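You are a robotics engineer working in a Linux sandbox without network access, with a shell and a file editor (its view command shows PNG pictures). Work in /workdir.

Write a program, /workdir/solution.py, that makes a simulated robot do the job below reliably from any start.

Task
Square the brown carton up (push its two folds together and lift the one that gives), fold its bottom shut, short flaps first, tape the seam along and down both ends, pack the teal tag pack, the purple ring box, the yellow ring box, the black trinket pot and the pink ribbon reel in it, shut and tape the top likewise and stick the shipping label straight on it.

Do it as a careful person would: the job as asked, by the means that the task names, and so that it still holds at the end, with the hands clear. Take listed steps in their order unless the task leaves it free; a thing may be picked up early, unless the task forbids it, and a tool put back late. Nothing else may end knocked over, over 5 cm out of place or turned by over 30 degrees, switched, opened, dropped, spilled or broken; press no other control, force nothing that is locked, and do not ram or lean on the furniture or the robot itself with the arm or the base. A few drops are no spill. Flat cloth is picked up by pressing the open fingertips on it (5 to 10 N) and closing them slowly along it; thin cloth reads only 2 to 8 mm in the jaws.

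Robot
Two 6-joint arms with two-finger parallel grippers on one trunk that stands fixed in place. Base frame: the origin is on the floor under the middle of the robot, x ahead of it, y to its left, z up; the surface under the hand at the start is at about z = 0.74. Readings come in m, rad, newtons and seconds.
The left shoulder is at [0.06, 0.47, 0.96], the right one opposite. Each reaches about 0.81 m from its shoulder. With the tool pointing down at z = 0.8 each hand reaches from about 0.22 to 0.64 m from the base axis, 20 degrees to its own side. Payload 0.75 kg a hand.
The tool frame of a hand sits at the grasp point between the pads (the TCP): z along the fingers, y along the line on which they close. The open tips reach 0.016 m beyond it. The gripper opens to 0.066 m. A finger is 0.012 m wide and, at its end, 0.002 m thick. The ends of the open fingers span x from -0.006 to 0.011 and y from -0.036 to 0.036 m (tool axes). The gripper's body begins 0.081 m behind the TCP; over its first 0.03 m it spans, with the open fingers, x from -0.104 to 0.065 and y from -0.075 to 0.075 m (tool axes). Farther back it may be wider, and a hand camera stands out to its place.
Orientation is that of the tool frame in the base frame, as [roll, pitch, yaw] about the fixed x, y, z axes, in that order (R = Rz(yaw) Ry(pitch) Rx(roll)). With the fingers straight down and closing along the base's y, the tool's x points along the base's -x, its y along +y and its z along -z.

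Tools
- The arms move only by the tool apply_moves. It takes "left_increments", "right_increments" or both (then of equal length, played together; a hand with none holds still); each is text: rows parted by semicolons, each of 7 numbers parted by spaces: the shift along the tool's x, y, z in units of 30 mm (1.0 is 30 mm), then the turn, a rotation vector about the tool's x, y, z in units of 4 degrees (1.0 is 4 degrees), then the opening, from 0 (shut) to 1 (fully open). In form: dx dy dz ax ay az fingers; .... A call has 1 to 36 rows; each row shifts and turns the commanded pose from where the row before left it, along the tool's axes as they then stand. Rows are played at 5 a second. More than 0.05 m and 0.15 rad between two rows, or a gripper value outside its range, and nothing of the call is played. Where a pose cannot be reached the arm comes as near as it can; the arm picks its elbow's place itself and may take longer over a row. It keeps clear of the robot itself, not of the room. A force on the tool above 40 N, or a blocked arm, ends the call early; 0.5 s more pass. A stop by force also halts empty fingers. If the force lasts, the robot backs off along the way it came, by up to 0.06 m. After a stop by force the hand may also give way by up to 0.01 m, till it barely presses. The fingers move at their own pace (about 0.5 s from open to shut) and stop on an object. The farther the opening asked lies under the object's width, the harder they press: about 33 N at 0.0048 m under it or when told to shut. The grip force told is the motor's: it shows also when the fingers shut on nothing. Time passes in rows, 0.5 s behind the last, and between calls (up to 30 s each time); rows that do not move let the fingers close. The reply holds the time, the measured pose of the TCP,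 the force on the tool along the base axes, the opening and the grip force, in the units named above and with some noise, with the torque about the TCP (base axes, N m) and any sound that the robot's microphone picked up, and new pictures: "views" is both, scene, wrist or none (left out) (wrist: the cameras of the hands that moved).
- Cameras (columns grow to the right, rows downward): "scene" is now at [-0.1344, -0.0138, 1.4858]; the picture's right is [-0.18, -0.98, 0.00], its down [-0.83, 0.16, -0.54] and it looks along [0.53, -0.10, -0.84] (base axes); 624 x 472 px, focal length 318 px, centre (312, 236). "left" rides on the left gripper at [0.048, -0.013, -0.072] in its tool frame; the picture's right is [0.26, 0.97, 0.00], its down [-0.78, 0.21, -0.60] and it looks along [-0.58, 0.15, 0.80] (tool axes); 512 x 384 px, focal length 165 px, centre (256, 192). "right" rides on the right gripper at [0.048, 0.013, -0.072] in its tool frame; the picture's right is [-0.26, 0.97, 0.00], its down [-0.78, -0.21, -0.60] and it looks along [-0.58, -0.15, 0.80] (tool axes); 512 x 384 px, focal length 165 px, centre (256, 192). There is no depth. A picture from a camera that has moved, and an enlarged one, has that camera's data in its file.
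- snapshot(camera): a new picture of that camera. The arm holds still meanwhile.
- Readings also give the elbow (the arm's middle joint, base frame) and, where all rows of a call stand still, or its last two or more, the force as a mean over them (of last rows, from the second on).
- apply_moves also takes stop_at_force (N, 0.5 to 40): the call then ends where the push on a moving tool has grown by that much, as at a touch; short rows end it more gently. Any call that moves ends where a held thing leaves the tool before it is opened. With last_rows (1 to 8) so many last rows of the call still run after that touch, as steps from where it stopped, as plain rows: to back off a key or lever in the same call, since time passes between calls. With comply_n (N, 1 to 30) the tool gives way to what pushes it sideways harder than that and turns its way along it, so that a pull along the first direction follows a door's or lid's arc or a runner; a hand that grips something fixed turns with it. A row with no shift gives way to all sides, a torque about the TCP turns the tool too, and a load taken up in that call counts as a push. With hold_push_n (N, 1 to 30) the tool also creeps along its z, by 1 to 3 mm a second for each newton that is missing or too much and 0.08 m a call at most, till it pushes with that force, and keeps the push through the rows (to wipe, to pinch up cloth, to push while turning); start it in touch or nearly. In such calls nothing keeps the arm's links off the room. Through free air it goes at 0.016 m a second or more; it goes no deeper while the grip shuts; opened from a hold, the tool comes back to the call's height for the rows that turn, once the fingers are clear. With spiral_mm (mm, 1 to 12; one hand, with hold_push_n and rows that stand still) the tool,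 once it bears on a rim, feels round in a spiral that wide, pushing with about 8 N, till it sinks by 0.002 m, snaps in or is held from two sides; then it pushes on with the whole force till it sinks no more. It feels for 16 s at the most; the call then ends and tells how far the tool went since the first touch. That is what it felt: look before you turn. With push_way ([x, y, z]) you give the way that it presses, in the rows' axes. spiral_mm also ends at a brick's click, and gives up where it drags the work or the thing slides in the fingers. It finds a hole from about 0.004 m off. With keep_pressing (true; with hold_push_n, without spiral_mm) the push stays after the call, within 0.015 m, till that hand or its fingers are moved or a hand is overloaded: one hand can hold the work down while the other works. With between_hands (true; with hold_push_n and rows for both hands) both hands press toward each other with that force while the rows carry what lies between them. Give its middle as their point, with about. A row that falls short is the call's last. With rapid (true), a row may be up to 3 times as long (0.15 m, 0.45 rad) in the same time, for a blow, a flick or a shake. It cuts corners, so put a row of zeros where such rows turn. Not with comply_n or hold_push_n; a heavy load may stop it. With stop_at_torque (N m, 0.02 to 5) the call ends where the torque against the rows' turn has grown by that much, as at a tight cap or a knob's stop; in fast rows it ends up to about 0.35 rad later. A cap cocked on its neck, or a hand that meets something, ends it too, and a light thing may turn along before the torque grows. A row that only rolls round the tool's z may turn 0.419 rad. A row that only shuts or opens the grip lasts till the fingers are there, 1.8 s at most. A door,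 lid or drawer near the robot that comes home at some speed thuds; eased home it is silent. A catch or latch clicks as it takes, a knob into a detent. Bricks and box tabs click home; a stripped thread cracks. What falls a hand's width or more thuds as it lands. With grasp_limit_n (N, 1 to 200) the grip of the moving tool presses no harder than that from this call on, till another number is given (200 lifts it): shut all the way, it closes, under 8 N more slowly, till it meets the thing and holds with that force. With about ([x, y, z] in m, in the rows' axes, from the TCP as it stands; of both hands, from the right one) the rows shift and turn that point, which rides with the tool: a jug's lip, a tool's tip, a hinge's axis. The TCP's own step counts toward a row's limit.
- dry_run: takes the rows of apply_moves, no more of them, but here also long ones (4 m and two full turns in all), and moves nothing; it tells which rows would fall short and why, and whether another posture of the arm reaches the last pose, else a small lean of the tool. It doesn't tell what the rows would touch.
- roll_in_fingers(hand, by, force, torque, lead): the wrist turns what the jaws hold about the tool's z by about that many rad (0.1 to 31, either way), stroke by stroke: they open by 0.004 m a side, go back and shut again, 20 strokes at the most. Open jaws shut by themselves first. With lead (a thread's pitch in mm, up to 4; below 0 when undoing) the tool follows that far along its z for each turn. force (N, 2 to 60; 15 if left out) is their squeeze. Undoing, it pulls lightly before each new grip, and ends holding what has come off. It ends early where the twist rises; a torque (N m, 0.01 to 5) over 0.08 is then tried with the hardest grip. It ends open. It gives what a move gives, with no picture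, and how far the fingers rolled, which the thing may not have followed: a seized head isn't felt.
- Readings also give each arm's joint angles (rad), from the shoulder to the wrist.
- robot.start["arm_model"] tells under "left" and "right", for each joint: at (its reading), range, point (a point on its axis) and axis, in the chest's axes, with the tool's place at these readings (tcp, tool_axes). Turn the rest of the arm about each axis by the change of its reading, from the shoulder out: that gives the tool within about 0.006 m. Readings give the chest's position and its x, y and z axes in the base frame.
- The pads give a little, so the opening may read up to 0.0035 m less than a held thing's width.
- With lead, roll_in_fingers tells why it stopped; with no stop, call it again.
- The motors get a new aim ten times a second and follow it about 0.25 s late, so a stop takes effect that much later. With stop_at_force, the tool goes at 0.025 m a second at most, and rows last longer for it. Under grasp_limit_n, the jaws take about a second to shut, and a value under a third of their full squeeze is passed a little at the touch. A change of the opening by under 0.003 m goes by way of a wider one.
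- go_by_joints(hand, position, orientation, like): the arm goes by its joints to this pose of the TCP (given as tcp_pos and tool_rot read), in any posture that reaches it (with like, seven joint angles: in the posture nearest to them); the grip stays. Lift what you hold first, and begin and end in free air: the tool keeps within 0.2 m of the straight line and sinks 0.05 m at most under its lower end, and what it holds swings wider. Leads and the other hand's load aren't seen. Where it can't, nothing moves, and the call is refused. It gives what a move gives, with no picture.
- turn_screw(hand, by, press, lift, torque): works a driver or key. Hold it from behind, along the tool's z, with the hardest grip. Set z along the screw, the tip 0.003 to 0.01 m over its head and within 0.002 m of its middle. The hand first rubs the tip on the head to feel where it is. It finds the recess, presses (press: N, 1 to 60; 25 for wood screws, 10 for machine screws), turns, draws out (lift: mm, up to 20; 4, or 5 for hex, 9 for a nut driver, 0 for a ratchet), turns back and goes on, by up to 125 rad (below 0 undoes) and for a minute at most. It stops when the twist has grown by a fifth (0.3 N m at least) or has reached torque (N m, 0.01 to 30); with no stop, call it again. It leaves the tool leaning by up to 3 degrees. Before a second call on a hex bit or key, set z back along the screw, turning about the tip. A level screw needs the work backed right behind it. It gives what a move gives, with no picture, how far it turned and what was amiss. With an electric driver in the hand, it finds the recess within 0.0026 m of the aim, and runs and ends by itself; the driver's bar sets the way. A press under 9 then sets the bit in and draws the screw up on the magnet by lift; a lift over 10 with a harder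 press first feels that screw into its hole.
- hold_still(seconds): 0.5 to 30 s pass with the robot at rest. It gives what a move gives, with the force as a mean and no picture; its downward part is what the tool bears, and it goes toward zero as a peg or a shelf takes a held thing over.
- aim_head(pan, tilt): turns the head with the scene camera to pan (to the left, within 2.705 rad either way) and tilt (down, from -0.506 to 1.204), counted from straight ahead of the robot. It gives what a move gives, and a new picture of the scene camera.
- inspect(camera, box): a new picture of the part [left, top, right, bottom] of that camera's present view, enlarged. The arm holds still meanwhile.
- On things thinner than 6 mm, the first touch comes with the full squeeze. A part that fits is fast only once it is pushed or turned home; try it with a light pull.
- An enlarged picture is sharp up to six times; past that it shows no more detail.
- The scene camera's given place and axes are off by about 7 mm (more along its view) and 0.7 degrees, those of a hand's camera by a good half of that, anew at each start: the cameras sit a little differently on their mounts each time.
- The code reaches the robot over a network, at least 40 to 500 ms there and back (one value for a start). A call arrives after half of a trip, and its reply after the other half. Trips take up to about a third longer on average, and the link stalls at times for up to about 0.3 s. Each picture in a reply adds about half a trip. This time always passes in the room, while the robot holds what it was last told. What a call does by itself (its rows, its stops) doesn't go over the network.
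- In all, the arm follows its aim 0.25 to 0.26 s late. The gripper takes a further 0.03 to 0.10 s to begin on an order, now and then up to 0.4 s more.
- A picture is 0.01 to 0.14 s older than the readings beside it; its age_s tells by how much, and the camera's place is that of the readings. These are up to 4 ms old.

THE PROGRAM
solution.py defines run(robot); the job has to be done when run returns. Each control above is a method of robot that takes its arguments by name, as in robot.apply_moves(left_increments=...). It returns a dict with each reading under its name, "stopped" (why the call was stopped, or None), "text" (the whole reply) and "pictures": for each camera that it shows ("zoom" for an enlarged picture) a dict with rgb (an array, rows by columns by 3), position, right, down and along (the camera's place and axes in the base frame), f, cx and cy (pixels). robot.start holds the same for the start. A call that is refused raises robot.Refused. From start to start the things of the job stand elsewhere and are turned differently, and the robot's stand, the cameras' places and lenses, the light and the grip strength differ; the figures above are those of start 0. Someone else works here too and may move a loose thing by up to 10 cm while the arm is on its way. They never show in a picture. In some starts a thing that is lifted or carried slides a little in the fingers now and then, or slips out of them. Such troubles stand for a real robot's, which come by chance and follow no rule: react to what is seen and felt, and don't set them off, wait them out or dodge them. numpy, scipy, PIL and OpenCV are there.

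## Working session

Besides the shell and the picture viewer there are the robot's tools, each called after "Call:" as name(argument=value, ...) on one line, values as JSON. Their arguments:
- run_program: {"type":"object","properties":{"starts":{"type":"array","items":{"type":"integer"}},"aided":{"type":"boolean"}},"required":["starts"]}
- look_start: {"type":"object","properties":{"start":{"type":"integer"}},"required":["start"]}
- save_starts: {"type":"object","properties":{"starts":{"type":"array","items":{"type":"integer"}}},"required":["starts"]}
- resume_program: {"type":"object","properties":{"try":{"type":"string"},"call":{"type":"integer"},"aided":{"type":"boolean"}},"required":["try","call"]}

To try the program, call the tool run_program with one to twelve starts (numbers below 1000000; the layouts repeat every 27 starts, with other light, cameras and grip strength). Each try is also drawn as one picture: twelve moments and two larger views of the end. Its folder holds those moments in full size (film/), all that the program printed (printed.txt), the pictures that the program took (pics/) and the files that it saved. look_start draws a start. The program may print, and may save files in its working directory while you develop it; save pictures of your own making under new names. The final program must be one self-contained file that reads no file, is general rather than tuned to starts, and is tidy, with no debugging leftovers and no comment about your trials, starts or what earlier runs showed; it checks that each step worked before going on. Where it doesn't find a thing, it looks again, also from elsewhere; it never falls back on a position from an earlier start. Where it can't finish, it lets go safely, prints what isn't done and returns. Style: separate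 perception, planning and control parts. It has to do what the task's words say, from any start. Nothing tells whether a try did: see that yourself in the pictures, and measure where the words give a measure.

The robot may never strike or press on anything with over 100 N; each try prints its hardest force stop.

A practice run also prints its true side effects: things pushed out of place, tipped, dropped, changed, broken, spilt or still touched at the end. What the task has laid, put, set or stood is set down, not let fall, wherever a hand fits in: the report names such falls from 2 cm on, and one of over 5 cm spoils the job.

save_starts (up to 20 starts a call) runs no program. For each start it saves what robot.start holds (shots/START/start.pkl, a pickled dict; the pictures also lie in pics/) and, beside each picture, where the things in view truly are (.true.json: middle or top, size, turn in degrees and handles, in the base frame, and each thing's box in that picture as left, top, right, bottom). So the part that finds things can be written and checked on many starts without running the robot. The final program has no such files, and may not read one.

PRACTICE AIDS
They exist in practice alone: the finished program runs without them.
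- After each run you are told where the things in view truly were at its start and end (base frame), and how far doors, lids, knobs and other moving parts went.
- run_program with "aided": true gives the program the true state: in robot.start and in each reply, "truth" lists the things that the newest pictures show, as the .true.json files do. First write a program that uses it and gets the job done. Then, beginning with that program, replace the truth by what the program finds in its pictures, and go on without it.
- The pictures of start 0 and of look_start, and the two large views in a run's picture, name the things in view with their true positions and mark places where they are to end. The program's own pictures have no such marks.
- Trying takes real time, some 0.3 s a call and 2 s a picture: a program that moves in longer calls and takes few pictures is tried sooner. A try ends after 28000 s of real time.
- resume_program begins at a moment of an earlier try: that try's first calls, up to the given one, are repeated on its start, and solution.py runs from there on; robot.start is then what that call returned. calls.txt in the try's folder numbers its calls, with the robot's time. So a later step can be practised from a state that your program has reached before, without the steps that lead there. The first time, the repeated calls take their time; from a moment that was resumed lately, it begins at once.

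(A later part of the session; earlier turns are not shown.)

```bash
cd /workdir && cat src/e_things.py src/z_dev.py; cat lg
```

```text
# ======================================================================================
# Perception: the things of the job
# ======================================================================================

CARD, FLAP = 0.0034, 0.075
HALF_LENGTH, HALF_WIDTH = 0.11, 0.075
HALF_HEIGHTS = (0.0455, 0.042)  # of the long and the short walls
MOUTH = Pose((0, 0, 0.0445))  # amid the upper creases, from amid the walls


def tube_figure(shear, upper, lower, out):
    """The carton about the middle of its walls: left, near, right and far wall, each with two flaps."""
    slant = HALF_WIDTH * heading(rad(shear))
    corners = [slant + HALF_LENGTH * X, slant - HALF_LENGTH * X, -slant - HALF_LENGTH * X, -slant + HALF_LENGTH * X]
    figure = Figure()
    for k, corner in enumerate(corners):
        side, half = corners[(k + 1) % 4] - corner, HALF_HEIGHTS[k % 2]
        along = unit(side)
        outward = vec(along[1], -along[0], 0)
        figure += Figure.panel(corner + out * outward + half * Z, -2 * half * Z, side, sides=3)
        for up, angle in ((Z, upper[k]), (-Z, lower)):
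            way, face = up * cos(angle) - outward * sin(angle), outward * cos(angle) + up * sin(angle)
            figure += Figure.panel(corner + 0.003 * along + half * up + out * face, side - 0.006 * along, FLAP * way, sides=3)
    return figure


class Carton:
    """The carton as it is seen or expected.

    It is lying (on its front wall, whose middle is at x, y; the yaw points to the right fold), upended (standing on
    its top flaps), on end or upright; the yaw is then that of the seam. The shear is the angle between its walls,
    and the upper flaps count from straight, inward positive, both in degrees. Lying, the far flap is the upper left one.
    """

    HEIGHTS = {'upended': 0.1205, 'on end': 0.1135, 'upright': 0.049}  # of the walls' middle
    FIELDS = ('x', 'y', 'yaw', 'shear', 'left', 'near', 'right', 'far')

    def __init__(self, stance, x, y, yaw, shear=90, left=0, near=0, right=0, far=0):
        self.stance, self.x, self.y, self.yaw, self.shear = stance, x, y, yaw, shear
        self.left, self.near, self.right, self.far = left, near, right, far

    def but(self, **changes):
        return Carton(**{**vars(self), **changes})

    def at(self, place):
        return self.but(x=place.p[0], y=place.p[1], yaw=place.yaw)

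    @property
    def values(self):
        return [getattr(self, field) for field in self.FIELDS]

    @property
    def place(self):
        return level(self.x, self.y, self.yaw)

    @property
    def walls(self):
        """The frame amid the walls, with x along the seam and z toward the flaps that are being worked on."""
        if self.stance == 'lying':
            middle = (HALF_WIDTH * cos(self.shear), 0, CARD + HALF_WIDTH * sin(self.shear))
            return self.place @ Pose(middle, np.column_stack([-X, -Z, -Y]))
        return self.place @ Pose(self.HEIGHTS[self.stance] * Z, turn(Y, rad(90 if self.stance == 'on end' else 0)))

    @property
    def mouth(self):
        return self.walls @ MOUTH

    @property
    def figure(self):
        return tube_figure(self.shear, self.values[4:], 90 if self.stance == 'upright' else 0,
                           CARD if self.stance == 'lying' else CARD / 2).placed(self.walls)

    def is_at(self, place, distance, degrees):
        shift, angle = self.place.gap(place)
        return shift < distance and angle < rad(degrees)


def robot_pixels(picture):
    """Where the picture is dark and grey, as the arms are."""
    rgb = cv2.GaussianBlur(picture.rgb.astype(np.float32), (0, 0), 1.0)
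    grey = ((rgb[..., 0] < 1.2 * rgb[..., 2] + 4) & (rgb.max(2) < 110)).astype(np.uint8)
    return cv2.dilate(cv2.morphologyEx(grey, cv2.MORPH_OPEN, np.ones((7, 7))), np.ones((7, 7))) > 0


def carton_match(edges, guess, doubts):
    return Match(edges, lambda values: Carton(guess.stance, *values).figure, guess.values, (0.1, 0.1, 0.4, *doubts))


def flap_lift(edges, carton):
    """The angle of the lying carton's upper left flap: the first edge that is met from its crease on."""
    for angle in range(-45, 0):
        ends = edges.picture.pixels(carton.but(far=angle).figure.lines[-5])
        if edges.read(edges.sharp, *np.linspace(*ends, 40).T, ends[1] - ends[0]).mean() > 0.45:
            return angle
    return 0


def find_carton(picture, guesses, reach, swing):
    """The carton that fits the picture best, within reach of one of the guesses, and the quality of that fit."""
    edges, results = Edges(picture, robot_pixels(picture)), []
    for guess in guesses:
        if guess.stance == 'lying':
            doubts, scanned = (15, 0.1, 0.1, 0.1, 5), {3: np.arange(0, 60, 3.0)}
        elif guess.stance == 'on end':
            doubts, scanned = (2, 0.1, 0.1, 0.1, 0.1), {}
        else:
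            doubts, scanned = (20, 25, 25, 25, 25), {index: np.arange(-75, 96, 5.0) for index in (4, 5, 6, 7)}
            if guess.stance == 'upended':
                scanned = {3: np.arange(18, 120, 4.0), **scanned}
        match = carton_match(edges, guess, doubts)
        match.solve(match.places(reach, swing, 3), scanned)
        found = Carton(guess.stance, *match.values)
        results.append((match.score, found.but(far=flap_lift(edges, found)) if guess.stance == 'lying' else found, match.quality))
        note(match)  # DEV
    return max(results, key=lambda result: result[0])[1:]


def carton_now(picture, carton):
    """The carton where the picture shows it, if it was moved as a whole; else where it was."""
    match = carton_match(Edges(picture, robot_pixels(picture)), carton, [1] * 5)
    score = match.solve().score
    near = match.values
    match.solve(match.places(0.12, rad(30), 2))
    note(match, 'stay %.0f' % score)  # DEV
    return Carton(carton.stance, *(match.values if match.score > 1.2 * score + 5 else near))


# Where the tape belongs: each face's frame from the mouth, with x along the tape, and the span along that.
TAPED_FACES = {'seam': (Pose(CARD * Z), (-0.104, 0.105)),
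               'near end': (Pose(-(HALF_LENGTH + CARD / 2) * X, turn(Y, rad(90))), (0.008, 0.053)),
               'far end': (Pose((HALF_LENGTH + CARD / 2) * X, turn(Y, rad(90))), (0.008, 0.053))}


def tape_share(picture, mouth, name):
    """How much of a face's middle line is under tape, which is less blue than the card beside it."""
    face, span = TAPED_FACES[name]
    rgb = cv2.blur(picture.sample(grid(mouth @ face, span, (-0.06, 0.061), 0.002)).astype(np.float32), (3, 1)) + 5
    blue, aside = np.log(rgb[..., 2] / rgb[..., 0]), np.abs(np.arange(-30, 31)) * 0.002
    taped = blue < np.median(blue[aside > 0.042]) - 0.15
    note_tape(picture, name, rgb, blue, aside, taped)  # DEV
    return np.mean(taped[(aside > 0.003) & (aside < 0.011)].mean(0) > 0.7)


COLOURS = {'teal': (37, 172, 162), 'purple': (168, 129, 222), 'yellow': (230, 197, 60), 'red': (196, 48, 57),
           'white': (235, 228, 224), 'grey': (153, 138, 122)}


def likeness(rgb, colour):
    """How much (0 to 1) white-balanced pixels have the named colour, in light or in some shade."""
    ratios = np.log(rgb + 20) - np.log(np.array(COLOURS[colour]) + 20)
    light = ratios.mean(-1)
    cast = np.linalg.norm(ratios - light[..., None], axis=-1)
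    plain = colour in ('white', 'grey')
    return np.exp(-(cast / (0.12 if plain else 0.3)) ** 2 - (light / (0.3 if plain else 0.7)) ** 2).astype(np.float32)


def band_mean(values, inner, outer):
    """The mean over a ring about each cell."""
    distance = np.hypot(*np.mgrid[-int(outer):int(outer) + 1, -int(outer):int(outer) + 1])
    band = ((distance >= inner) & (distance <= outer)).astype(np.float32)
    return cv2.filter2D(values, -1, band / band.sum())


def fit_rigid(edges, figure, guess, reach, swing):
    """The frame near the guess in which a figure that stands level fits best, and the quality of that fit."""
    match = Match(edges, lambda values: figure.placed(level(*values, guess.p[2])),
                  (*guess.p[:2], guess.yaw), (reach + 0.01, reach + 0.01, swing + 0.001))
    match.solve(match.places(reach, swing, 2))
    note(match, quiet=True)  # DEV
    return level(*match.values, guess.p[2]), match.quality


class Thing:
    """A rigid thing that stands level, known by its figure and by a patch of colour on its top, over its frame's origin."""

    def __init__(self, name, figure, height, radius, middle, rim, slack, swing):
        self.name, self.figure, self.height = name, figure, height
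        self.radius, self.middle, self.rim = radius, middle, rim
        self.slack, self.swing = slack, swing  # how far the thing may be from the patch, and turned from the base axes

    def patches(self, picture, centre, reach):
        """Places with the one colour in the middle, the other at the rim and none of it beyond: (strength, point)."""
        step = 0.003
        points = grid(Pose(centre), (-reach, reach), (-reach, reach), step)
        rgb = picture.sample(points) * picture.gains
        inside, around = likeness(rgb, self.middle) * picture.shows(points), likeness(rgb, self.rim)
        size = self.radius / step
        score = (band_mean(inside, 0, 0.65 * size) * band_mean(around, 0.8 * size, 1.1 * size)
                 * (1 - band_mean(around, 2 * size, 2.4 * size)) ** 3)
        peaks = np.argwhere((score == ndimage.maximum_filter(score, 9)) & (score > max(0.02, 0.3 * score.max())))
        return sorted(((score[i, j], points[i, j]) for i, j in peaks), key=lambda patch: -patch[0])[:3]

    def find(self, picture, centre, reach, floor=lambda point: TABLE):
        """The thing's frame within reach of the centre, on the height that `floor` gives, and the fit's quality."""
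        edges, results = Edges(picture), [(0, None, 0.0)]
        for strength, point in self.patches(picture, vec(*centre[:2], floor(centre) + self.height), reach + 0.04):
            frame, quality = fit_rigid(edges, self.figure, level(*point[:2], 0, floor(point)), self.slack, self.swing)
            results.append((quality * strength ** 0.3, frame, quality))
            note_thing(self, frame, quality, strength)  # DEV
        return max(results, key=lambda result: result[0])[1:]


class Good(Thing):
    """A thing to be packed. Its frame is under its middle, with x across its width."""

    def __init__(self, name, length, width, height, is_round, middle, rim):
        top = Figure.ring(height * Z, width / 2) if is_round else Figure.oblong(width, length, height)
        if middle != rim:
            top += Figure.oblong(width - 0.008, length - 0.008, height)
        super().__init__(name, top, height, width / 2, middle, rim, 0.012, 0 if is_round else math.pi / 2)
        self.width, self.opening = width, min(OPEN, width + 0.014)
        self.body = (Figure.drum(height / 2 * Z, width / 2, height / 2) if is_round else
                     Figure.block(vec(-width / 2, -length / 2, 0), vec(width / 2, length / 2, height)))
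        self.turns = np.arange(0, 360, 15 if is_round else 90 if length == width else 180)  # that leave it the same

    def is_at(self, picture, frame, reach):
        """Whether a near view shows the good's body within reach of the frame."""
        found, quality = fit_rigid(Edges(picture), self.body, frame, reach, rad(10))
        keep(picture, 'g%04d' % DEV['n']) if DEV['pics'] else 0; note_thing(self, found, quality, 0); print('   off', (frame.local(found.p) * 1000).round())  # DEV
        if quality < 0.45: return True  # DEV
        return quality > 0.3 and found.gap(frame)[0] < reach


GOODS = [Good('teal tag pack', 0.075, 0.045, 0.024, False, 'teal', 'teal'),
         Good('purple ring box', 0.051, 0.051, 0.04, False, 'grey', 'purple'),
         Good('yellow ring box', 0.051, 0.051, 0.04, False, 'grey', 'yellow'),
         Good('black trinket pot', 0.049, 0.049, 0.046, True, 'red', 'red'),
         Good('pink ribbon reel', 0.052, 0.052, 0.026, True, 'white', 'white')]
BOARD_HALF, BOARD_HEIGHT = vec(0.1, 0.125, 0), 0.008
BOARD = Figure.oblong(*2 * BOARD_HALF[:2], BOARD_HEIGHT)

LABEL_LENGTH, LABEL_WIDTH, FEEDER_HEIGHT = 0.114, 0.076, 0.075
LABEL = Thing('shipping label', Figure.oblong(LABEL_LENGTH, LABEL_WIDTH, 0), 0, 0.036, 'white', 'white', 0.04, rad(50))
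FEEDER = Figure.block(vec(-0.045, -0.06, -FEEDER_HEIGHT), vec(0.075, 0.06, 0))  # from the label on it

# The tape gun's frame has its origin amid the roller, x from the handle to the roll, z along the roller.
HUB = vec(-0.106, 0.059, 0)
GUN_FIGURE = (Figure.drum(HUB, 0.054, 0.024) + Figure.ring(HUB + 0.024 * Z, 0.037) + Figure.drum(0 * Z, 0.0118, 0.0245)
              + Figure.block(vec(-0.2945, 0.0225, -0.016), vec(-0.172, 0.0435, 0.016))
              + Figure(panels=[(vec(-0.195, 0.02, -0.027), 0.195 * X, 0.055 * Y)]))
GUN_LYING = Pose(0.029 * Z - HUB)  # the gun's frame, from the table under its hub
GUN = Thing('tape gun', GUN_FIGURE.placed(GUN_LYING), 0.053, 0.034, 'red', 'red', 0.015, rad(50))


# What the right hand's camera sees of the gun when it's held.
GUN_FACE = (Figure.ring(HUB + 0.024 * Z, 0.054) + Figure.ring(HUB + 0.024 * Z, 0.0375) + Figure.ring(HUB + 0.029 * Z, 0.013)
            + Figure(Figure.panel(vec(-0.225, 0.0225, 0.015), 0.021 * Y, 0.058 * X, sides=3).lines))
GUN_HELD = Pose((-0.192, 0.033, -0.002), tool_axes(vec(cos(36), 0, -sin(36)), -Y)).inv()  # its usual frame in the tool's


def gun_in_hand(picture, tool):
    """The held gun's frame in the tool's, and the quality of the fit."""
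    def slipped(values):
        return Pose(R=GUN_HELD.R) @ nudge(values) @ Pose(-GUN_HELD.inv().p)

    match = Match(Edges(picture), lambda values: GUN_FACE.placed(tool @ slipped(values)), np.zeros(6),
                  (0.008, 0.002, 0.005, 0.12, 0.15, 0.12))
    trials = [vec(shift, 0, 0, -twist * swing, rise, swing) for shift in (-0.005, 0, 0.005, 0.01) for twist in (0, 0.5, 1)
              for rise in np.arange(-0.32, 0.1, 0.04) for swing in np.arange(-0.2, 0.21, 0.04)]
    match.solve(sorted(trials, key=match.rough)[-5:])
    note(match, quiet=match.quality > 0.55)  # DEV
    return slipped(match.values), match.quality


# ---- development helpers (not part of the final program) ----
import pickle, base64, time, re
KEYS = set()
np.set_printoptions(precision=4, suppress=True, linewidth=200)
TRUTH = {}; LAST = {}; DEV = dict(n=0, step=0, k=0, pics=True)
def T(name): return TRUTH.get(name)
def angs():
    return ' '.join('%s=%d' % (''.join(w[0] for w in t['name'].split()[2:]), round(t['now'])) for t in TRUTH.values() if 'now' in t and (abs(t['now']) >= 2 or 'wall' in t['name']))
class Counting:
    def __init__(self, robot):
        self._r = robot; self.start = robot.start; self.Refused = robot.Refused
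        self.note(robot.start)
    def note(self, r):
        if r.get('truth') is not None:
            TRUTH.clear(); TRUTH.update({t['name']: t for t in r['truth']}); LAST.update(TRUTH)
    def __getattr__(self, name):
        f = getattr(self._r, name)
        def g(**k):
            DEV['n'] += 1
            r = f(**k); self.note(r)
            for l in r.get('text', '').split('\n'):
                if l.startswith('heard') and l.replace('rip', '').strip('heard:, '): print('  #%d %s' % (DEV['n'], l))
                key = re.sub(r'[-\d.]+', '', l)[:28]
                if key not in KEYS: KEYS.add(key); print('  TEXT #%d %s' % (DEV['n'], l[:300]))
            return r
        return g
def plain(x):
    if isinstance(x, Picture): return ('OBJ', 'Picture', plain({**vars(x), 'rgb': np.zeros(x.rgb.shape[:2] + (0,))}))
    if isinstance(x, (Pose, Carton, Places, Calibration, Roller)): return ('OBJ', type(x).__name__, plain(part(x, 'driver', 'eyes', 'arm')))
    if isinstance(x, dict): return {k: plain(v) for k, v in x.items()}
    if isinstance(x, (list, tuple)): return type(x)(plain(v) for v in x)
    return x
def unplain(x):
    if isinstance(x, tuple) and len(x) == 3 and isinstance(x[0], str) and x[0] == 'OBJ':
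        o = object.__new__(globals()[x[1]]); vars(o).update(unplain(x[2])); return o
    if isinstance(x, tuple) and len(x) == 3 and isinstance(x[0], str) and x[0] == 'Pose': return Pose(x[1], x[2])
    if isinstance(x, dict): return {k: unplain(v) for k, v in x.items()}
    if isinstance(x, (list, tuple)): return type(x)(unplain(v) for v in x)
    return x
def part(o, *skip): return {k: v for k, v in vars(o).items() if k not in skip}
class Halt(Exception): pass
LIMIT = dict(troubles=99, seen=0)
def mark(self, tag=''):
    d = self.driver
    if not tag and LIMIT['seen'] >= LIMIT['troubles']: raise Halt()
    st = dict(dev=DEV, job=part(self, 'driver', 'eyes'), eyes=part(self.eyes, 'driver'), arms={h: part(a, 'model') for h, a in d.arms.items()},
              reading={k: v for k, v in d.reading.items() if k != 'pictures'})
    pickle.dump(plain(st), open('ck_%04d%s.pkl' % (DEV['n'], tag), 'wb'))
    print('== step %d call %d t %.0f %s' % (DEV['step'], DEV['n'], d.reading['time'], tag))
def restore(job, st):
    st = unplain(st); DEV.update(st['dev'])
    for k, v in st['job'].items(): setattr(job, k, v)
    if job.label is not None and job.label.p[2] < 0.8: job.label = job.label.shifted(FEEDER_HEIGHT * Z)
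    vars(job.eyes).update(st['eyes']); job.driver.reading = st['reading']
    if job.roller: job.roller.driver, job.roller.eyes, job.roller.arm = job.driver, job.eyes, job.driver.right
    for h, a in st['arms'].items(): vars(job.driver.arms[h]).update(a)
    return st
def begin(robot):
    c = Counting(robot)
    if RESUME is None: JOB[:] = [Job(c)]; return JOB[0]
    st = pickle.loads(base64.b64decode(RESUME)); c.start = st['reading']; c.note(st['reading'])
    job = Job(c); restore(job, st); JOB[:] = [job]; return job
def carry_on(job, last=99, troubles=2):
    LIMIT['troubles'] = troubles if not os.path.exists('/workdir/lib.py') or os.getcwd() != '/workdir' else 99
    try: carry_on_(job, last)
    except Halt: print('NOT DONE: halted in step', DEV['step']); job.mark('end')
def carry_on_(job, last):
    steps = job.steps()
    while DEV['step'] < min(last + 1, len(steps)):
        name, step, rounds = steps[DEV['step']]
        if not job.persist(step, rounds): print('NOT DONE', name); break
        DEV['step'] += 1
    else: print('ALL DONE')
    job.mark('end')
    if DEV['step'] == len(steps): job.withdraw()
def show(self, tag, hands=HANDS):
    d = self.driver
    print('  [%s]' % tag, ' | '.join('%s e%s F%s w%.1f' % (h[0], ((d.arms[h].pose.p - d.arms[h].aim.p) * 1000).round(0), d.arms[h].force.round(0), d.arms[h].width * 1000) for h in hands), angs())
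def told(self, c, q):
    err = ''
    for n, k in (('brown carton', 0), ('brown carton back wall', 1)):
        if T(n):
            s = 1 - 2 * k; p = c.walls.at(s * HALF_WIDTH * heading(rad(c.shear)) + s * CARD / 2 * Y)
            err = 'err %s' % ((p - T(n)['centre']) * 1000).round(0); break
    print('  SEE %s %.3f %.3f %.0f sh%.0f fl %s q%.2f |' % (c.stance, c.x, c.y, deg(c.yaw), c.shear, np.round(c.values[4:]).astype(int), q), err, angs())
def told_roll(self, gun, force, seen):
    d = self.driver; M = Pose(gun.p, turn(Z, bearing(gun.R[:, 2]) + math.pi / 2)); G = d.right.pose @ seen; g = truegun(G); h = seen.inv()
    mm = lambda v: (np.asarray(v) * 1000).round().astype(int)
    lean = lambda F: deg(math.atan2(*(M.R.T @ F.R[:, 0])[[0, 2]] * (1, -1)))
    print('   roll %s l%.0f f%s e%s' % (mm(JOB[0].carton.mouth.local(gun.p))[::2], lean(gun), (M.R.T @ force)[::2].round(1), mm(M.local(G.p))), g and 'true%s l%.0f' % (mm(M.local(g.p)), lean(g)),
          'give%s trim%s a%.0f q%.2f w%.1f' % (mm(M.R.T @ d.right.pose.R @ self.give), mm(self.trim), deg(math.atan2(-h.R[2, 2], h.R[0, 2])), self.quality, d.right.width * 1000), d.heard[7:])
def note_tape(picture, name, rgb, blue, aside, taped):
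    if not DEV['pics']: return
    keep(picture, 't%04d' % DEV['n']); cv2.imwrite('t%04d_%s.png' % (DEV['n'], name[:4].strip()), cv2.resize(rgb.clip(0, 255).astype(np.uint8), None, fx=3, fy=3)[..., ::-1])
    row = taped.mean(1) > 0.5
    print('  tape', name, (blue[aside < 0.011].mean(0) - np.median(blue[aside > 0.042]))[::8 if name == 'seam' else 3].round(2), 'across', np.flatnonzero(row)[[0, -1]] * 2 - 60 if row.any() else None)
def snap(self, tag):
    if not DEV['pics']: return
    self.show(tag)
    for cam in HANDS: keep(self.eyes.look(cam), 'l%04d_%s' % (DEV['n'], cam))
    keep(self.eyes.zoom(self.carton.mouth.p, 0.13), 'l%04d_scene' % DEV['n']); print('  ', T('shipping label'), 'L', self.driver.left.pose.p)
    pickle.dump(plain({h: a.pose for h, a in self.driver.arms.items()}), open('l%04d.pkl' % DEV['n'], 'wb'))
Job.snap = snap
Job.mark, Job.show, Job.told, Roller.told_roll = mark, show, told, told_roll
JOB = []
def note(m, text='', quiet=False):
    if DEV['pics']:
        DEV['k'] += 1; cv2.imwrite('v%04d_%d.jpg' % (DEV['n'], DEV['k']), overlay(m, text=text)[..., ::-1])
        if not quiet: keep(m.picture, 'p%04d' % DEV['n'])
def note_thing(t, F, q, s):
    o = T(t.name) or T('red ' + t.name); c = F.at(GUN_LYING.at(-0.142, 0.051, 0)) if t is GUN else F.p
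    print('  %s %s %.0f q%.2f c%.2f' % (t.name.split()[0], F.p.round(3), deg(F.yaw), q, s), 'err %s' % ((c - o['centre'])[:2] * 1000).round() if o else '')
def keep(pic, name):
    pickle.dump((cv2.imencode('.png', pic.rgb)[1], pic.pose.p, pic.pose.R, pic.f, pic.centre, pic.gains), open('%s.pic' % name, 'wb')); return pic
def loadpic(path):
    rgb, p, R, *rest = pickle.load(open(path, 'rb')); return Picture(rgb if rgb.ndim == 3 else cv2.imdecode(rgb, 1), Pose(p, R), *rest)
def truegun(guess):
    """true gun frame (origin roller centre) from truth"""
    t = T('red tape gun')
    if t is None: return None
    c = np.array(t['centre']); h = np.array(t['handles'][0])
    def res(w):
        R = Rotation.from_rotvec(w).as_matrix() @ guess.R
        return [*((R @ vec(-0.093, -0.018, 0) - (h - c)) / 0.0005), (deg(math.acos(np.clip(R[2, 2], -1, 1))) - t['tilt']) / 0.3,
                deg(wrap(bearing(R[:, 0]) - rad(t['yaw']))) * math.hypot(R[0, 0], R[1, 0]) / 0.3, *(w * 2)]
    s = optimize.least_squares(res, np.zeros(3) + 1e-3)
    R = Rotation.from_rotvec(s.x).as_matrix() @ guess.R
    return Pose(c - R @ vec(-0.142, 0.051, 0), R)
def chk(hand, poses, q=None):
    A = ARMS[hand]; out = []
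    for P in poses:
        q = A.solve(P, q)
        out.append(None if q is None else (np.degrees(q).round(0), round(A.margin(q), 2)))
    return out
def overlay(m, name=None, text=''):
    im = m.picture.rgb.copy()
    un = ~m.edges.known[0]; im[un] = im[un] * vec(.7, .7, 1)
    pts, tg, w = m.view(m.values); px = m.picture.pixels(pts)
    for p, k in zip(px, w):
        if k > 0 and abs(p).max() < 5000: cv2.circle(im, (int(p[0]), int(p[1])), 1, (0, 255, 0), -1)
    cv2.putText(im, '%.2f %.0f %s' % (m.quality, m.score, text), (5, im.shape[0] - 8), 0, 0.7, (255, 255, 255), 2)
    if name: cv2.imwrite(name, im[..., ::-1])
    return im
import builtins, os
def print(*a, **k):
    text = ' '.join(map(str, a)).replace('np.float64', '')
    if text.startswith(('Trying again', 'The tape has gaps')): LIMIT['seen'] += 1
    if os.path.exists('/workdir/lib.py') and os.getcwd() == '/workdir': return builtins.print(text)
    with open('log.txt', 'a') as f: f.write(text + '\n')
    if text.startswith(('NOT DONE', 'ALL DONE', 'Not done')): builtins.print(text)

def trace(*names, rows=4):
    """log the truth every few rows of the contact moves in these Job methods"""
    def wrap_method(name):
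        f = getattr(Job, name)
        def g(self, *a, **k):
            d = self.driver; play, call = d.play, d.call
            def play2(paths, free=(), **o):
                if free: return play(paths, free, **o)
                def call2(n, **kk):
                    r = call(n, **kk); c = T('brown carton') or T('brown carton back wall') or {}
                    self.show('%s #%d' % (name[:6], DEV['n']), list(paths)); print('       ', c.get('centre'), c.get('yaw'), c.get('tilt')); return r
                d.MAX_ROWS, d.call = rows, call2
                try: return play(paths, free, **o)
                finally: del d.MAX_ROWS, d.call
            d.play = play2
            try: return f(self, *a, **k)
            finally: del d.play
        setattr(Job, name, g)
    for name in names: wrap_method(name)
#!/bin/bash
# lg RUN START [from-pattern [to-pattern]] : compact log
f=runs/$(printf %03d $((10#$1)))_start$2/log.txt
sed -n "/${3:-== step}/,${4:+/$4/}${4:+p}$([ -z "$4" ] && echo '$p')" $f | grep -v -E '^\s+\[[a-z_]+ #|^\s{6,}(\[|None)|short \[|^calibration|^  touch|TEXT|^(left|right)[_ ]|^chest|^head pan|^stops so' | { [ -n "$R" ] && cat || grep -v '^   roll'; } | cut -c1-${W:-150}
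```

```bash
cd /workdir && grep -n "== step" runs/080_start10/log.txt | awk '{print $3,$5,$7,$8}' | tr '\n' ';'; echo; W=220 ./lg 80 10 "== step 11" | head -70
```

```text
0 0 0 ;1 29 35 ;2 37 35 ;2 50 83 ;2 64 119 ;2 78 154 ;2 87 177 ;2 113 249 ;3 114 249 ;3 122 279 ;3 158 381 gun;3 200 464 edge;3 226 535 ;3 238 567 ;4 243 583 ;4 256 621 ;4 269 658 ;5 270 658 ;5 278 686 ;5 293 726 ;6 294 726 ;6 307 758 ;7 323 791 ;7 336 820 ;8 352 856 ;8 365 885 ;9 381 919 ;9 394 949 ;10 410 983 ;10 423 1013 ;11 439 1046 ;11 449 1068 ;11 457 1097 ;11 469 1126 ;11 477 1153 ;11 489 1184 ;11 497 1213 ;11 509 1242 ;11 517 1270 ;11 529 1297 ;11 537 1324 end;
== step 11 call 439 t 1046 
  SEE upright 0.363 -0.253 -0 sh93 fl [-60 -29 -55 -41] q0.61 | err [ 0. -1.  2.] btf=-54 ltf=-30 bw=93 lw=87 bbf=89 lbf=90 rtf=-35
  pinch [2.6, 2.8]
== step 11 call 449 t 1068 
  SEE upright 0.385 -0.097 1 sh93 fl [-61   1 -58 -39] q0.61 | err [ 2. -1.  2.] btf=-54 ftf=-57 bw=93 ltf=-30 fbf=90 bbf=89 lw=87
  [creased] l e[-1.  0. -2.] F[-2.  6.  1.] w0.1 | r e[19. -4. 18.] F[ 3. -1. 12.] w0.3 rtf=-28 rw=87 rbf=90 bw=93 bbf=89 fbf=90 ftf=-57 btf=-54
== step 11 call 457 t 1097 
  SEE upright 0.292 -0.091 -5 sh93 fl [-58  84 -57 -28] q0.68 | err [1. 0. 2.] btf=-54 bw=93
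  pinch [2.7, 2.6]
== step 11 call 469 t 1126 
  SEE upright 0.384 -0.099 0 sh94 fl [-60  79 -58 -30] q0.63 | err [ 1. -1.  2.] btf=-54 ftf=-57 bw=93 ltf=-27 bbf=89 fbf=90 lw=87
  [creased] l e[ 2.  4. -5.] F[-3.  7.  1.] w0.0 | r e[18. -3. 19.] F[ 3.  0. 12.] w0.0 rtf=-25 rw=87 rbf=90 fbf=90 bbf=90 bw=93 ftf=-57 lbf=90
== step 11 call 477 t 1153 
  SEE upright 0.292 -0.096 -4 sh93 fl [-58  92 -57 -26] q0.68 | err [ 2. -0.  2.] btf=-54 bw=93
  pinch [2.5, 2.8]
== step 11 call 489 t 1184 
  SEE upright 0.388 -0.101 -0 sh93 fl [-60  80 -58 -26] q0.63 | err [ 0. -1.  2.] btf=-54 ftf=-57 bw=93 ltf=-28 bbf=90 fbf=90 lw=87
  [creased] l e[-1.  0. -2.] F[-4.  7.  1.] w0.0 | r e[20. -3. 17.] F[ 4. -1. 11.] w0.4 rtf=-30 rw=87 rbf=90 bw=93 bbf=90 fbf=90 ftf=-57 btf=-54
== step 11 call 497 t 1213 
  SEE upright 0.293 -0.093 -6 sh93 fl [-59  89 -58 -26] q0.69 | err [0. 0. 2.] btf=-54 bw=93
  pinch [2.5, 2.7]
== step 11 call 509 t 1242 
  SEE upright 0.386 -0.100 -0 sh93 fl [-60  94 -60 -26] q0.61 | err [ 1. -1.  2.] btf=-54 ftf=-57 bw=93 ltf=-28 bbf=90 fbf=90 lw=87
  [creased] l e[-2. -2. -1.] F[-3.  7.  0.] w0.3 | r e[19. -3. 18.] F[ 5. -2. 12.] w0.3 rtf=-27 rw=87 bw=93 rbf=90 bbf=90 fbf=90 btf=-54 ftf=-57
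== step 11 call 517 t 1270 
  SEE upright 0.293 -0.093 -6 sh93 fl [-59  88 -58 -26] q0.68 | err [1. 0. 2.] btf=-54 bw=93
  pinch [2.8, 2.7]
== step 11 call 529 t 1297 
  SEE upright 0.386 -0.101 -0 sh94 fl [-60  77 -58 -25] q0.63 | err [ 0. -1.  2.] btf=-54 ftf=-57 bw=93 ltf=-28 bbf=90 fbf=90 lw=87
  [creased] l e[-2.  1. -3.] F[-3.  5.  0.] w0.0 | r e[18. -2. 17.] F[ 3. -1. 12.] w0.1 rtf=-26 rw=87 rbf=90 bw=93 bbf=90 fbf=90 btf=-54 ftf=-57
NOT DONE shut and tape the top
== step 11 call 537 t 1324 end
```

```bash
cd /workdir && grep -n "== step" runs/080_start3/log.txt | awk '{print $3,$5,$7,$8}' | tr '\n' ';'; echo; grep -n -B12 -A8 "Trying again" runs/080_start3/log.txt | grep -v -E "roll|TEXT" | cut -c1-200 | head -120
```

```text
0 0 0 ;1 29 35 ;2 37 35 ;2 50 77 ;2 61 101 ;2 79 153 ;2 91 186 ;2 102 208 ;2 115 236 ;2 124 260 ;2 150 331 ;3 151 331 ;3 159 361 ;3 195 463 gun;3 235 544 edge;3 263 620 ;4 268 634 ;4 281 672 ;4 294 709 ;5 295 709 ;5 303 738 ;5 318 777 ;6 319 777 ;7 335 814 ;7 348 845 ;8 364 880 ;8 377 911 ;9 393 944 ;9 406 974 ;10 422 1007 ;11 438 1044 ;11 448 1067 ;11 456 1096 ;11 468 1124 ;11 476 1152 ;11 485 1180 ;11 497 1208 ;11 505 1237 ;11 541 1342 gun;11 585 1428 edge;11 620 1515 ;12 625 1531 ;12 631 1544 end;
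48-== step 2 call 50 t 77 
49-  SEE lying 0.460 -0.146 -80 sh3 fl [0 0 0 0] q0.61 | err [-2. -4. -0.] bw=178 lw=2
50-  short [array([-3., -3., -0.]), array([-0.,  2., -1.])]
51-  short [array([-3., -3.,  1.]), array([ 1., -2., -1.])]
52-  short [array([-2., -3.,  1.]), array([ 1., -1., -0.])]
53-  [dragged] l e[8. 1. 1.] F[ 5. -6.  8.] w0.0 | r e[-1.  1.  0.] F[3. 2. 4.] w0.1 lw=2 bw=178
54-  touch {'left': (0.8), 'right': (0.2)} {'left': 36, 'right': 15}
55-calibration 822 [ 46  74  46  83  18 126  66  95   4  94   0 115  35  11   9] 0.0006 2.4
56-== step 2 call 61 t 101 
57-  SEE lying 0.456 -0.150 -82 sh3 fl [0 0 0 0] q0.59 | err [-2. -5. -0.] lw=2 bw=178
58-  [under 0] r e[-7.  0. -2.] F[-13. -10.  16.] w65.8 lw=2 bw=178
59-  [under 0.0015] r e[-3.  2. -0.] F[-3. -2.  2.] w65.9 lw=2 bw=178
60:Trying again, as the right hand cannot reach [ 0.356 -0.365  0.881] pointing [ 0.67  0.24 -0.71].
61-== step 2 call 79 t 153 
62-  SEE lying 0.460 -0.147 -82 sh3 fl [  0   0   0 -19] q0.57 | err [-2. -3. -0.] bw=178
65:Trying again, as a move ended early: stopped in row 4 (right hand): the force on the tool passed its limit at 40 N (the readings are from after the stop); the commanded pose is now the measured one
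66-== step 2 call 91 t 186 
67-  SEE lying 0.479 -0.146 -89 sh3 fl [  0   0   0 -19] q0.60 | err [-2. -3. -0.] bw=178
68-  short [array([-5., -6., -0.]), array([-2., -2., -0.])]
69-  short [array([-5., -4., -0.]), array([ 0., -0., -1.])]
70-  short [array([-5., -3.,  0.]), array([ 1.,  1., -1.])]
71-  [dragged] l e[5. 2. 0.] F[ 5. -7.  5.] w0.0 | r e[-0. -2.  0.] F[-4. -5. 15.] w0.0 lw=2 bw=178 lbf=-20
72-  touch {'left': (0.3), 'right': (0.1)} {'left': 44, 'right': 15}
73-calibration 822 [ 46  74  46  83  18 126  66  95   4  94   0 115  35  11   9] 0.0006 2.3
--
209-== step 11 call 448 t 1067 
210-  SEE upright 0.384 -0.099 0 sh93 fl [-60  -1 -57 -37] q0.58 | err [ 1. -3.  2.] btf=-52 ftf=-55 bw=92 ltf=-28 fbf=90 bbf=89 lw=88
211-  [creased] l e[-2. -3.  0.] F[-1.  3.  1.] w0.1 | r e[20. -4. 16.] F[ 2. -2. 12.] w0.0 rtf=-27 rw=88 bw=92 rbf=90 bbf=90 fbf=90 btf=-52 ftf=-55
212-== step 11 call 456 t 1096 
213-  SEE upright 0.293 -0.092 -4 sh93 fl [-56  86 -57 -28] q0.65 | err [-0. -2.  2.] btf=-52 bw=92
214-  pinch [2.2, 2.6]
215-== step 11 call 468 t 1124 
216-  SEE upright 0.384 -0.102 0 sh94 fl [-61  94 -66 -33] q0.61 | err [-3. -4.  2.] btf=-56 ftf=-55 bw=92 ltf=-27 bbf=89 fbf=90 rtf=-24
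217-  [creased] l e[ 3.  2. -4.] F[-4.  6.  0.] w0.0 | r e[22. -7. 16.] F[ 4. -3. 12.] w0.0 rtf=-28 rw=88 rbf=90 fbf=90 bbf=90 bw=92 ftf=-55 btf=-55
218-== step 11 call 476 t 1152 
219-  SEE upright 0.356 -0.105 -5 sh93 fl [  3 -76 -78  26] q0.48 | err [65. -7.  2.] btf=-55 bw=92
220-  pinch [0.2, 0.0]
221:Trying again, as a flap is not in the fingers.
222-== step 11 call 485 t 1180 
223-  SEE upright 0.294 -0.091 -1 sh93 fl [-57 -76 -51 -28] q0.64 | err [ 0. -2.  2.] btf=-47 bw=92
224-  pinch [2.7, 2.3]
225-== step 11 call 497 t 1208 
226-  SEE upright 0.379 -0.103 0 sh93 fl [-60 -41 -57 -32] q0.58 | err [-2. -4.  2.] btf=-51 ftf=-55 bw=92 ltf=-26 bbf=90 fbf=90 rtf=-24
227-  [creased] l e[ 0. -7.  9.] F[-2.  4.  5.] w0.2 | r e[5. 2. 8.] F[-7. -5. 10.] w0.0 rtf=117 ltf=112 rw=88 lw=88 rbf=90 lbf=90 bw=92 bbf=90
228-== step 11 call 505 t 1237 
229-  SEE upright 0.377 -0.104 -2 sh93 fl [-61  66 -54  66] q0.65 | err [-2. -3.  2.] btf=-51 bw=92
--
297-right_tool_rot: [3.133, 0.121, -3.093]
298-right_ft_force: [0.6, 0.4, 0.1]
299-right_moment: [0.01, 0.04, 0.03]
300-right_gripper_width: 0.0654
301-right_grasp_force: 0.1
302-right_joint angles: [-0.272, -0.717, 0.0, 2.265, 0.045, 1.482, -0.325]
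303-right_elbow: [-0.0893, -0.4294, 1.224]
304-left joints allow a turn about the tool's z of: [2.967, -6.109]
305-chest position: [0.0001, 0.0002, 0.96]
306-chest axes: [[1.0, 0.0, 0.0], [0.0, 1.0, 0.0], [0.0, 0.0, 1.0]]
307-head pan, tilt: [-0.122, 0.881]
308-stops so far: 1, the hardest at 40 N
309:Trying again, as a move ended early: the arm did not follow.
310-NOT DONE: halted in step 12
311-== step 12 call 631 t 1544 end
```

```bash
cd /workdir && sed -n 36,100p runs/080_start3/log.txt | cut -c1-220; sed -n 78,92p runs/080_start3/calls.txt | cut -c1-200
```

```text
  shipping [ 0.707 -0.056  0.815] -4 q0.33 c0.41 err [ 123. -167.]
  shipping [0.587 0.107 0.815] -7 q0.73 c0.34 err [ 3. -4.]
  shipping [ 0.852 -0.063  0.815] -6 q0.33 c0.23 err [ 268. -174.]
  tape [ 0.514 -0.502  0.74 ] 6 q0.56 c0.40 err [-3. -5.]
== step 2 call 37 t 35 
  SEE lying 0.466 -0.174 -79 sh4 fl [0 0 0 0] q0.63 | err [-3. -4. -0.] bw=178
  short [array([-8., 15., -0.])]
  short [array([ 1., -5., -1.])]
  short [array([ 3., -5., -1.])]
  [dragged] r e[-3.  3. -1.] F[-6. -1. 15.] w0.1 bw=178 lw=2
  touch {'right': (-0.8)} {'right': 15}
calibration 822 [ 46  74  46  83  18 126  66  95   4  94   0 115  35  11   9] 0.0006 2.9
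== step 2 call 50 t 77 
  SEE lying 0.460 -0.146 -80 sh3 fl [0 0 0 0] q0.61 | err [-2. -4. -0.] bw=178 lw=2
  short [array([-3., -3., -0.]), array([-0.,  2., -1.])]
  short [array([-3., -3.,  1.]), array([ 1., -2., -1.])]
  short [array([-2., -3.,  1.]), array([ 1., -1., -0.])]
  [dragged] l e[8. 1. 1.] F[ 5. -6.  8.] w0.0 | r e[-1.  1.  0.] F[3. 2. 4.] w0.1 lw=2 bw=178
  touch {'left': (0.8), 'right': (0.2)} {'left': 36, 'right': 15}
calibration 822 [ 46  74  46  83  18 126  66  95   4  94   0 115  35  11   9] 0.0006 2.4
== step 2 call 61 t 101 
  SEE lying 0.456 -0.150 -82 sh3 fl [0 0 0 0] q0.59 | err [-2. -5. -0.] lw=2 bw=178
  [under 0] r e[-7.  0. -2.] F[-13. -10.  16.] w65.8 lw=2 bw=178
  [under 0.0015] r e[-3.  2. -0.] F[-3. -2.  2.] w65.9 lw=2 bw=178
Trying again, as the right hand cannot reach [ 0.356 -0.365  0.881] pointing [ 0.67  0.24 -0.71].
== step 2 call 79 t 153 
  SEE lying 0.460 -0.147 -82 sh3 fl [  0   0   0 -19] q0.57 | err [-2. -3. -0.] bw=178
  TEXT #88 stops so far: 1, the hardest at 40 N
  TEXT #88 stopped in row 4 (right hand): the force on the tool passed its limit at 40 N (the readings are from after the stop); the commanded pose is now the measured one
Trying again, as a move ended early: stopped in row 4 (right hand): the force on the tool passed its limit at 40 N (the readings are from after the stop); the commanded pose is now the measured one.
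== step 2 call 91 t 186 
  SEE lying 0.479 -0.146 -89 sh3 fl [  0   0   0 -19] q0.60 | err [-2. -3. -0.] bw=178
  short [array([-5., -6., -0.]), array([-2., -2., -0.])]
  short [array([-5., -4., -0.]), array([ 0., -0., -1.])]
  short [array([-5., -3.,  0.]), array([ 1.,  1., -1.])]
  [dragged] l e[5. 2. 0.] F[ 5. -7.  5.] w0.0 | r e[-0. -2.  0.] F[-4. -5. 15.] w0.0 lw=2 bw=178 lbf=-20
  touch {'left': (0.3), 'right': (0.1)} {'left': 44, 'right': 15}
calibration 822 [ 46  74  46  83  18 126  66  95   4  94   0 115  35  11   9] 0.0006 2.3
== step 2 call 102 t 208 
  SEE lying 0.452 -0.150 -91 sh3 fl [  0   0   0 -19] q0.61 | err [-2. -4. -0.] lw=2 bw=178 lbf=-20
  [under] r e[-1. -6. -2.] F[ 2. -3. -3.] w66.3 lbf=-19 bw=178 lw=2
  [lifted] l e[-4. -3. -3.] F[-2. -0. 17.] w0.0 | r e[ 4. -5. -1.] F[ 1. -2. -3.] w66.3 lbf=-14 bw=135 lw=45
== step 2 call 115 t 236 
  SEE lying 0.465 -0.150 -92 sh15 fl [0 0 0 0] q0.62 | err [-2. -5. -0.] lbf=-14 bw=166 lw=14
== step 2 call 124 t 260 
  SEE lying 0.471 -0.159 -92 sh28 fl [  0   0   0 -13] q0.60 | err [-1. -5. -0.] lbf=-14 lw=27 bw=153
  pinch [2.5]
  [hanging] r e[-2. -2. -8.] F[ 1. -0.  1.] w2.5 bw=144 lbf=-14 lw=36
  SEE upended 0.405 -0.097 -0 sh36 fl [  2   2  -6 -21] q0.54 | err [ 7. -3. -7.] bbf=-2 bw=146 rw=34 lbf=-14
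  pinch [7.5, 2.6]
== step 2 call 150 t 331 
  SEE upended 0.358 -0.093 1 sh90 fl [-38   3 -68 -21] q0.64 | err [ 1. -4. -0.] fbf=-35 bbf=-55 bw=90 rw=90 lbf=-14
== step 3 call 151 t 331 
  SEE upended 0.358 -0.093 1 sh90 fl [-38   3 -68 -22] q0.62 | err [ 0. -4. -0.] fbf=-35 bbf=-55 bw=90 rw=90 lbf=-14
  [creased] l e[-1. -6.  5.] F[-2.  5.  3.] w0.0 | r e[ 2. -2.  3.] F[-5. -2.  2.] w0.1 rbf=120 lbf=121 rw=88 lw=88 bw=92 fbf=-35 bbf=-55
== step 3 call 159 t 361 
  SEE upended 0.359 -0.098 -6 sh88 fl [-38  65 -72  67] q0.66 | err [-1. -3. -0.] bbf=-55 bw=92 rbf=68
  [wedged] r e[ -3.  -2. -12.] F[3. 1. 2.] w45.8 bw=92 fbf=-35 lbf=109 bbf=-55 rbf=94 lw=88 rw=88
  [closed] l e[3. 1. 2.] F[ 2. -1. 18.] w65.9 fbf=91 bw=93 lbf=108 bbf=-55 rbf=93 btf=4 lw=87 rw=87
  [closed] r e[3. 1. 3.] F[-2. -2. 15.] w65.6 bbf=90 fbf=90 lbf=90 bw=93 rbf=90 lw=87 rw=87 ftf=10
  [straddled] l e[-0.  2. -2.] F[-1. -1. 24.] w65.8 rbf=90 rw=88 bbf=90 fbf=90 bw=92 lbf=90 ftf=8
  SEE upended 0.352 -0.095 -7 sh90 fl [90 95 90 95] q0.00 | err [-5. -3. -0.] rbf=90 rw=88 bbf=90 fbf=90 bw=92 lbf=90 ftf=8
  tape [ 0.524 -0.511  0.74 ] 1 q0.57 c0.41 
  tape [ 0.523 -0.509  0.74 ] 2 q0.57 c0.33 err [-4. -5.]
== step 3 call 195 t 463 gun
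78 147.5 s apply_moves
79 152.8 s apply_moves
80 153.1 s inspect
81 162.6 s apply_moves
82 163.6 s apply_moves
83 163.9 s inspect
84 167.0 s apply_moves
85 168.2 s apply_moves
86 169.9 s apply_moves
87 171.5 s apply_moves
88 173.3 s apply_moves
89 174.5 s apply_moves
90 182.8 s apply_moves
91 185.8 s apply_moves
92 186.2 s inspect
```

```bash
cd /workdir && cat runs/07[89]_start*/log.txt runs/080_start*/log.txt | grep "SEE" | awk '{st=$2; if ($2=="on") st="onend"; for(i=1;i<=NF;i++) if ($i ~ /^q[0-9]/) print st, $i}' | sort | uniq -c | awk '{printf "%s %s:%s  ", $2,$3,$1} END {print ""}'; grep -n -A30 ASTRAY runs/080_start3/log.txt | cut -c1-400 | head -12; grep -n -A3 ASTRAY runs/080_start10/log.txt | cut -c1-400
```

```text
lying q0.54:1  lying q0.55:2  lying q0.56:3  lying q0.57:7  lying q0.58:6  lying q0.59:10  lying q0.60:9  lying q0.61:7  lying q0.62:1  lying q0.63:1  lying q0.64:1  lying q0.66:3  onend q0.57:4  onend q0.58:2  onend q0.59:2  upended q0.00:8  upended q0.50:5  upended q0.51:2  upended q0.52:2  upended q0.53:3  upended q0.54:5  upended q0.55:2  upended q0.56:3  upended q0.57:3  upended q0.58:1  upended q0.59:1  upended q0.62:2  upended q0.63:1  upended q0.64:5  upended q0.65:2  upended q0.66:3  upended q0.67:7  upended q0.68:2  upended q0.69:6  upright q0.00:2  upright q0.48:1  upright q0.49:1  upright q0.51:1  upright q0.54:1  upright q0.55:1  upright q0.56:2  upright q0.57:6  upright q0.58:5  upright q0.59:1  upright q0.60:2  upright q0.61:15  upright q0.62:16  upright q0.63:11  upright q0.64:18  upright q0.65:19  upright q0.66:9  upright q0.67:1  upright q0.68:4  upright q0.69:4  upright q0.70:1  
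286:  ASTRAY range(0, 31) {'left': (array([-0.5 ,  0.52,  2.16,  0.4 , -0.87,  1.17]), array([-0.25, -0.  ,  2.2 ,  0.13,  0.01,  1.01]))} {'left_increments': '-0.8523 0.0589 0.1724 -0.3936 -0.4520 1.3747 0.3636; -0.6239 0.0705 0.2481 -0.3957 -0.4194 1.0969 0.3636; -0.6180 0.0579 0.2729 -0.3876 -0.4258 1.1323 0.3636; -0.6128 0.0435 0.2955 -0.3770 -0.4346 1.1656 0.3636; -0.6088 0.0273 0.3161 -0.364
287-left_tcp_pos: [0.5051, 0.356, 0.9647]
288-left_tool_rot: [2.269, 0.347, 1.601]
289-left_ft_force: [-2.8, 0.5, -0.7]
290-left_moment: [0.0, 0.1, -0.01]
291-left_gripper_width: 0.0245
292-left_grasp_force: 0.0
293-left_joint angles: [0.253, -0.009, 0.0, 2.203, -0.162, 0.028, -0.965]
294-left_elbow: [0.1146, 0.4564, 1.2588]
295-left hand out of reach, approached as far as the arm can: row 19 (row 19: the arm can't take that pose from this posture; short by 0.009 m and 0.052 rad)
296-right_tcp_pos: [0.2259, -0.5068, 1.0334]
297-right_tool_rot: [3.133, 0.121, -3.093]
120:  ASTRAY range(0, 36) {'left': (array([ 0.13, -0.53,  2.15,  0.29,  1.17, -0.1 ]), array([-0.15, -0.11,  1.91,  1.1 , -0.  , -1.08])), 'right': (array([-0.18, -0.48,  2.16, -0.5 ,  0.92,  0.24]), array([-0.12, -0.27,  2.09, -0.99, -0.26,  0.72]))} {'left_increments': '0.2196 0.0598 -0.7833 -0.3847 -0.3148 -0.4905 1.0000; 0.0438 0.0192 -0.8090 -0.4142 -0.4260 -0.2759 1.0000; -0.5289 -0.3668 -0.
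121-left_tcp_pos: [0.5649, 0.3864, 1.1479]
122-left_tool_rot: [2.969, 1.332, 2.799]
123-left_ft_force: [3.3, -1.4, 0.2]
```

```bash
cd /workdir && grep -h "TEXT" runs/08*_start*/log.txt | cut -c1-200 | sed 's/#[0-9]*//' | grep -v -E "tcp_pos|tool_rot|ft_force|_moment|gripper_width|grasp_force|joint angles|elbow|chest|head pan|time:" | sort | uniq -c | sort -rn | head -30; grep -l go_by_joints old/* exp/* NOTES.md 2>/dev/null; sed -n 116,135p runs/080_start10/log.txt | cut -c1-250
```

```text
      6   TEXT  taken
      6   TEXT  right joints allow a turn about the tool's z of: [2.793, -3.142]
      6   TEXT  left joints allow a turn about the tool's z of: [3.142, -2.793]
      5   TEXT  heard: snap
      5   TEXT  heard: rip
      2   TEXT  heard: snap, rip
      2   TEXT  heard: rip, snap, rip
      2   TEXT  heard: rip, rip
      2   TEXT  5.83 times; it has an f, cx and cy of its own
      1   TEXT  stops so far: 1, the hardest at 43 N
      1   TEXT  stops so far: 1, the hardest at 40 N
      1   TEXT  stops so far: 1
      1   TEXT  stopped in row 5 (left hand): the force on the tool passed its limit at 43 N (the readings are from after the stop); the commanded pose is now the measured one
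      1   TEXT  stopped in row 4 (right hand): the force on the tool passed its limit at 40 N (the readings are from after the stop); the commanded pose is now the measured one
      1   TEXT  stopped in row 19 (right hand): the arm was blocked (hand on something outside); the commanded pose is now the measured one
      1   TEXT  right_mean force: [3.82, 3.49, -0.09]
      1   TEXT  right_mean force: [3.46, 3.46, -0.08]
      1   TEXT  right_mean force: [0.54, 0.96, 1.61]
      1   TEXT  right_mean force: [0.38, 0.66, 1.75]
      1   TEXT  right_mean force: [-0.32, 0.15, 1.31]
      1   TEXT  right_mean force: [-0.02, 0.59, 1.62]
      1   TEXT  left_mean force: [3.85, -3.76, -0.15]
      1   TEXT  left_mean force: [0.6, -0.49, 1.51]
      1   TEXT  left_mean force: [0.1, -0.95, 1.49]
      1   TEXT  left_mean force: [0.05, -0.89, 1.68]
      1   TEXT  left_mean force: [0.04, -0.31, 1.52]
      1   TEXT  left_mean force: [-3.23, 2.74, -0.48]
      1   TEXT  left hand out of reach, approached as far as the arm can: row 6 (row 6: the arm can't take that pose from this posture; short by 0.005 m and 0.035 rad)
      1   TEXT  left hand out of reach, approached as far as the arm can: row 23 (row 23: the arm can't take that pose from this posture; short by 0.009 m and 0.052 rad)
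      1   TEXT  left hand out of reach, approached as far as the arm can: row 19 (row 19: the arm can't take that pose from this posture; short by 0.009 m and 0.052 rad)
exp/e1.py
NOTES.md
  shares {'seam': (1.0), 'near end': (1.0), 'far end': (1.0)}
== step 4 call 243 t 583 
  SEE upended 0.365 -0.099 -0 sh87 fl [90 95 91 42] q0.55 | err [ 0. -0. -0.] bw=93 bbf=90 rbf=90
  TEXT #255 left hand out of reach, approached as far as the arm can: row 23 (row 23: the arm can't take that pose from this posture; short by 0.009 m and 0.052 rad)
  ASTRAY range(0, 36) {'left': (array([ 0.13, -0.53,  2.15,  0.29,  1.17, -0.1 ]), array([-0.15, -0.11,  1.91,  1.1 , -0.  , -1.08])), 'right': (array([-0.18, -0.48,  2.16, -0.5 ,  0.92,  0.24]), array([-0.12, -0.27,  2.09, -0.99, -0.26,  0.72]))} {'
left_tcp_pos: [0.5649, 0.3864, 1.1479]
left_tool_rot: [2.969, 1.332, 2.799]
left_ft_force: [3.3, -1.4, 0.2]
left_moment: [0.0, 0.01, 0.0]
left_gripper_width: 0.0661
left_grasp_force: 0.0
left_joint angles: [0.164, -0.112, 0.0, 1.918, -1.147, 0.002, 1.103]
left_elbow: [0.0865, 0.4654, 1.2626]
left hand out of reach, approached as far as the arm can: row 23 (row 23: the arm can't take that pose from this posture; short by 0.009 m and 0.052 rad)
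right_tcp_pos: [0.5276, -0.4783, 1.1707]
right_tool_rot: [-2.0, 1.311, -1.883]
right_ft_force: [3.2, 0.4, 0.5]
right_moment: [0.03, 0.0, 0.04]
right_gripper_width: 0.0659
right_grasp_force: 0.1
```

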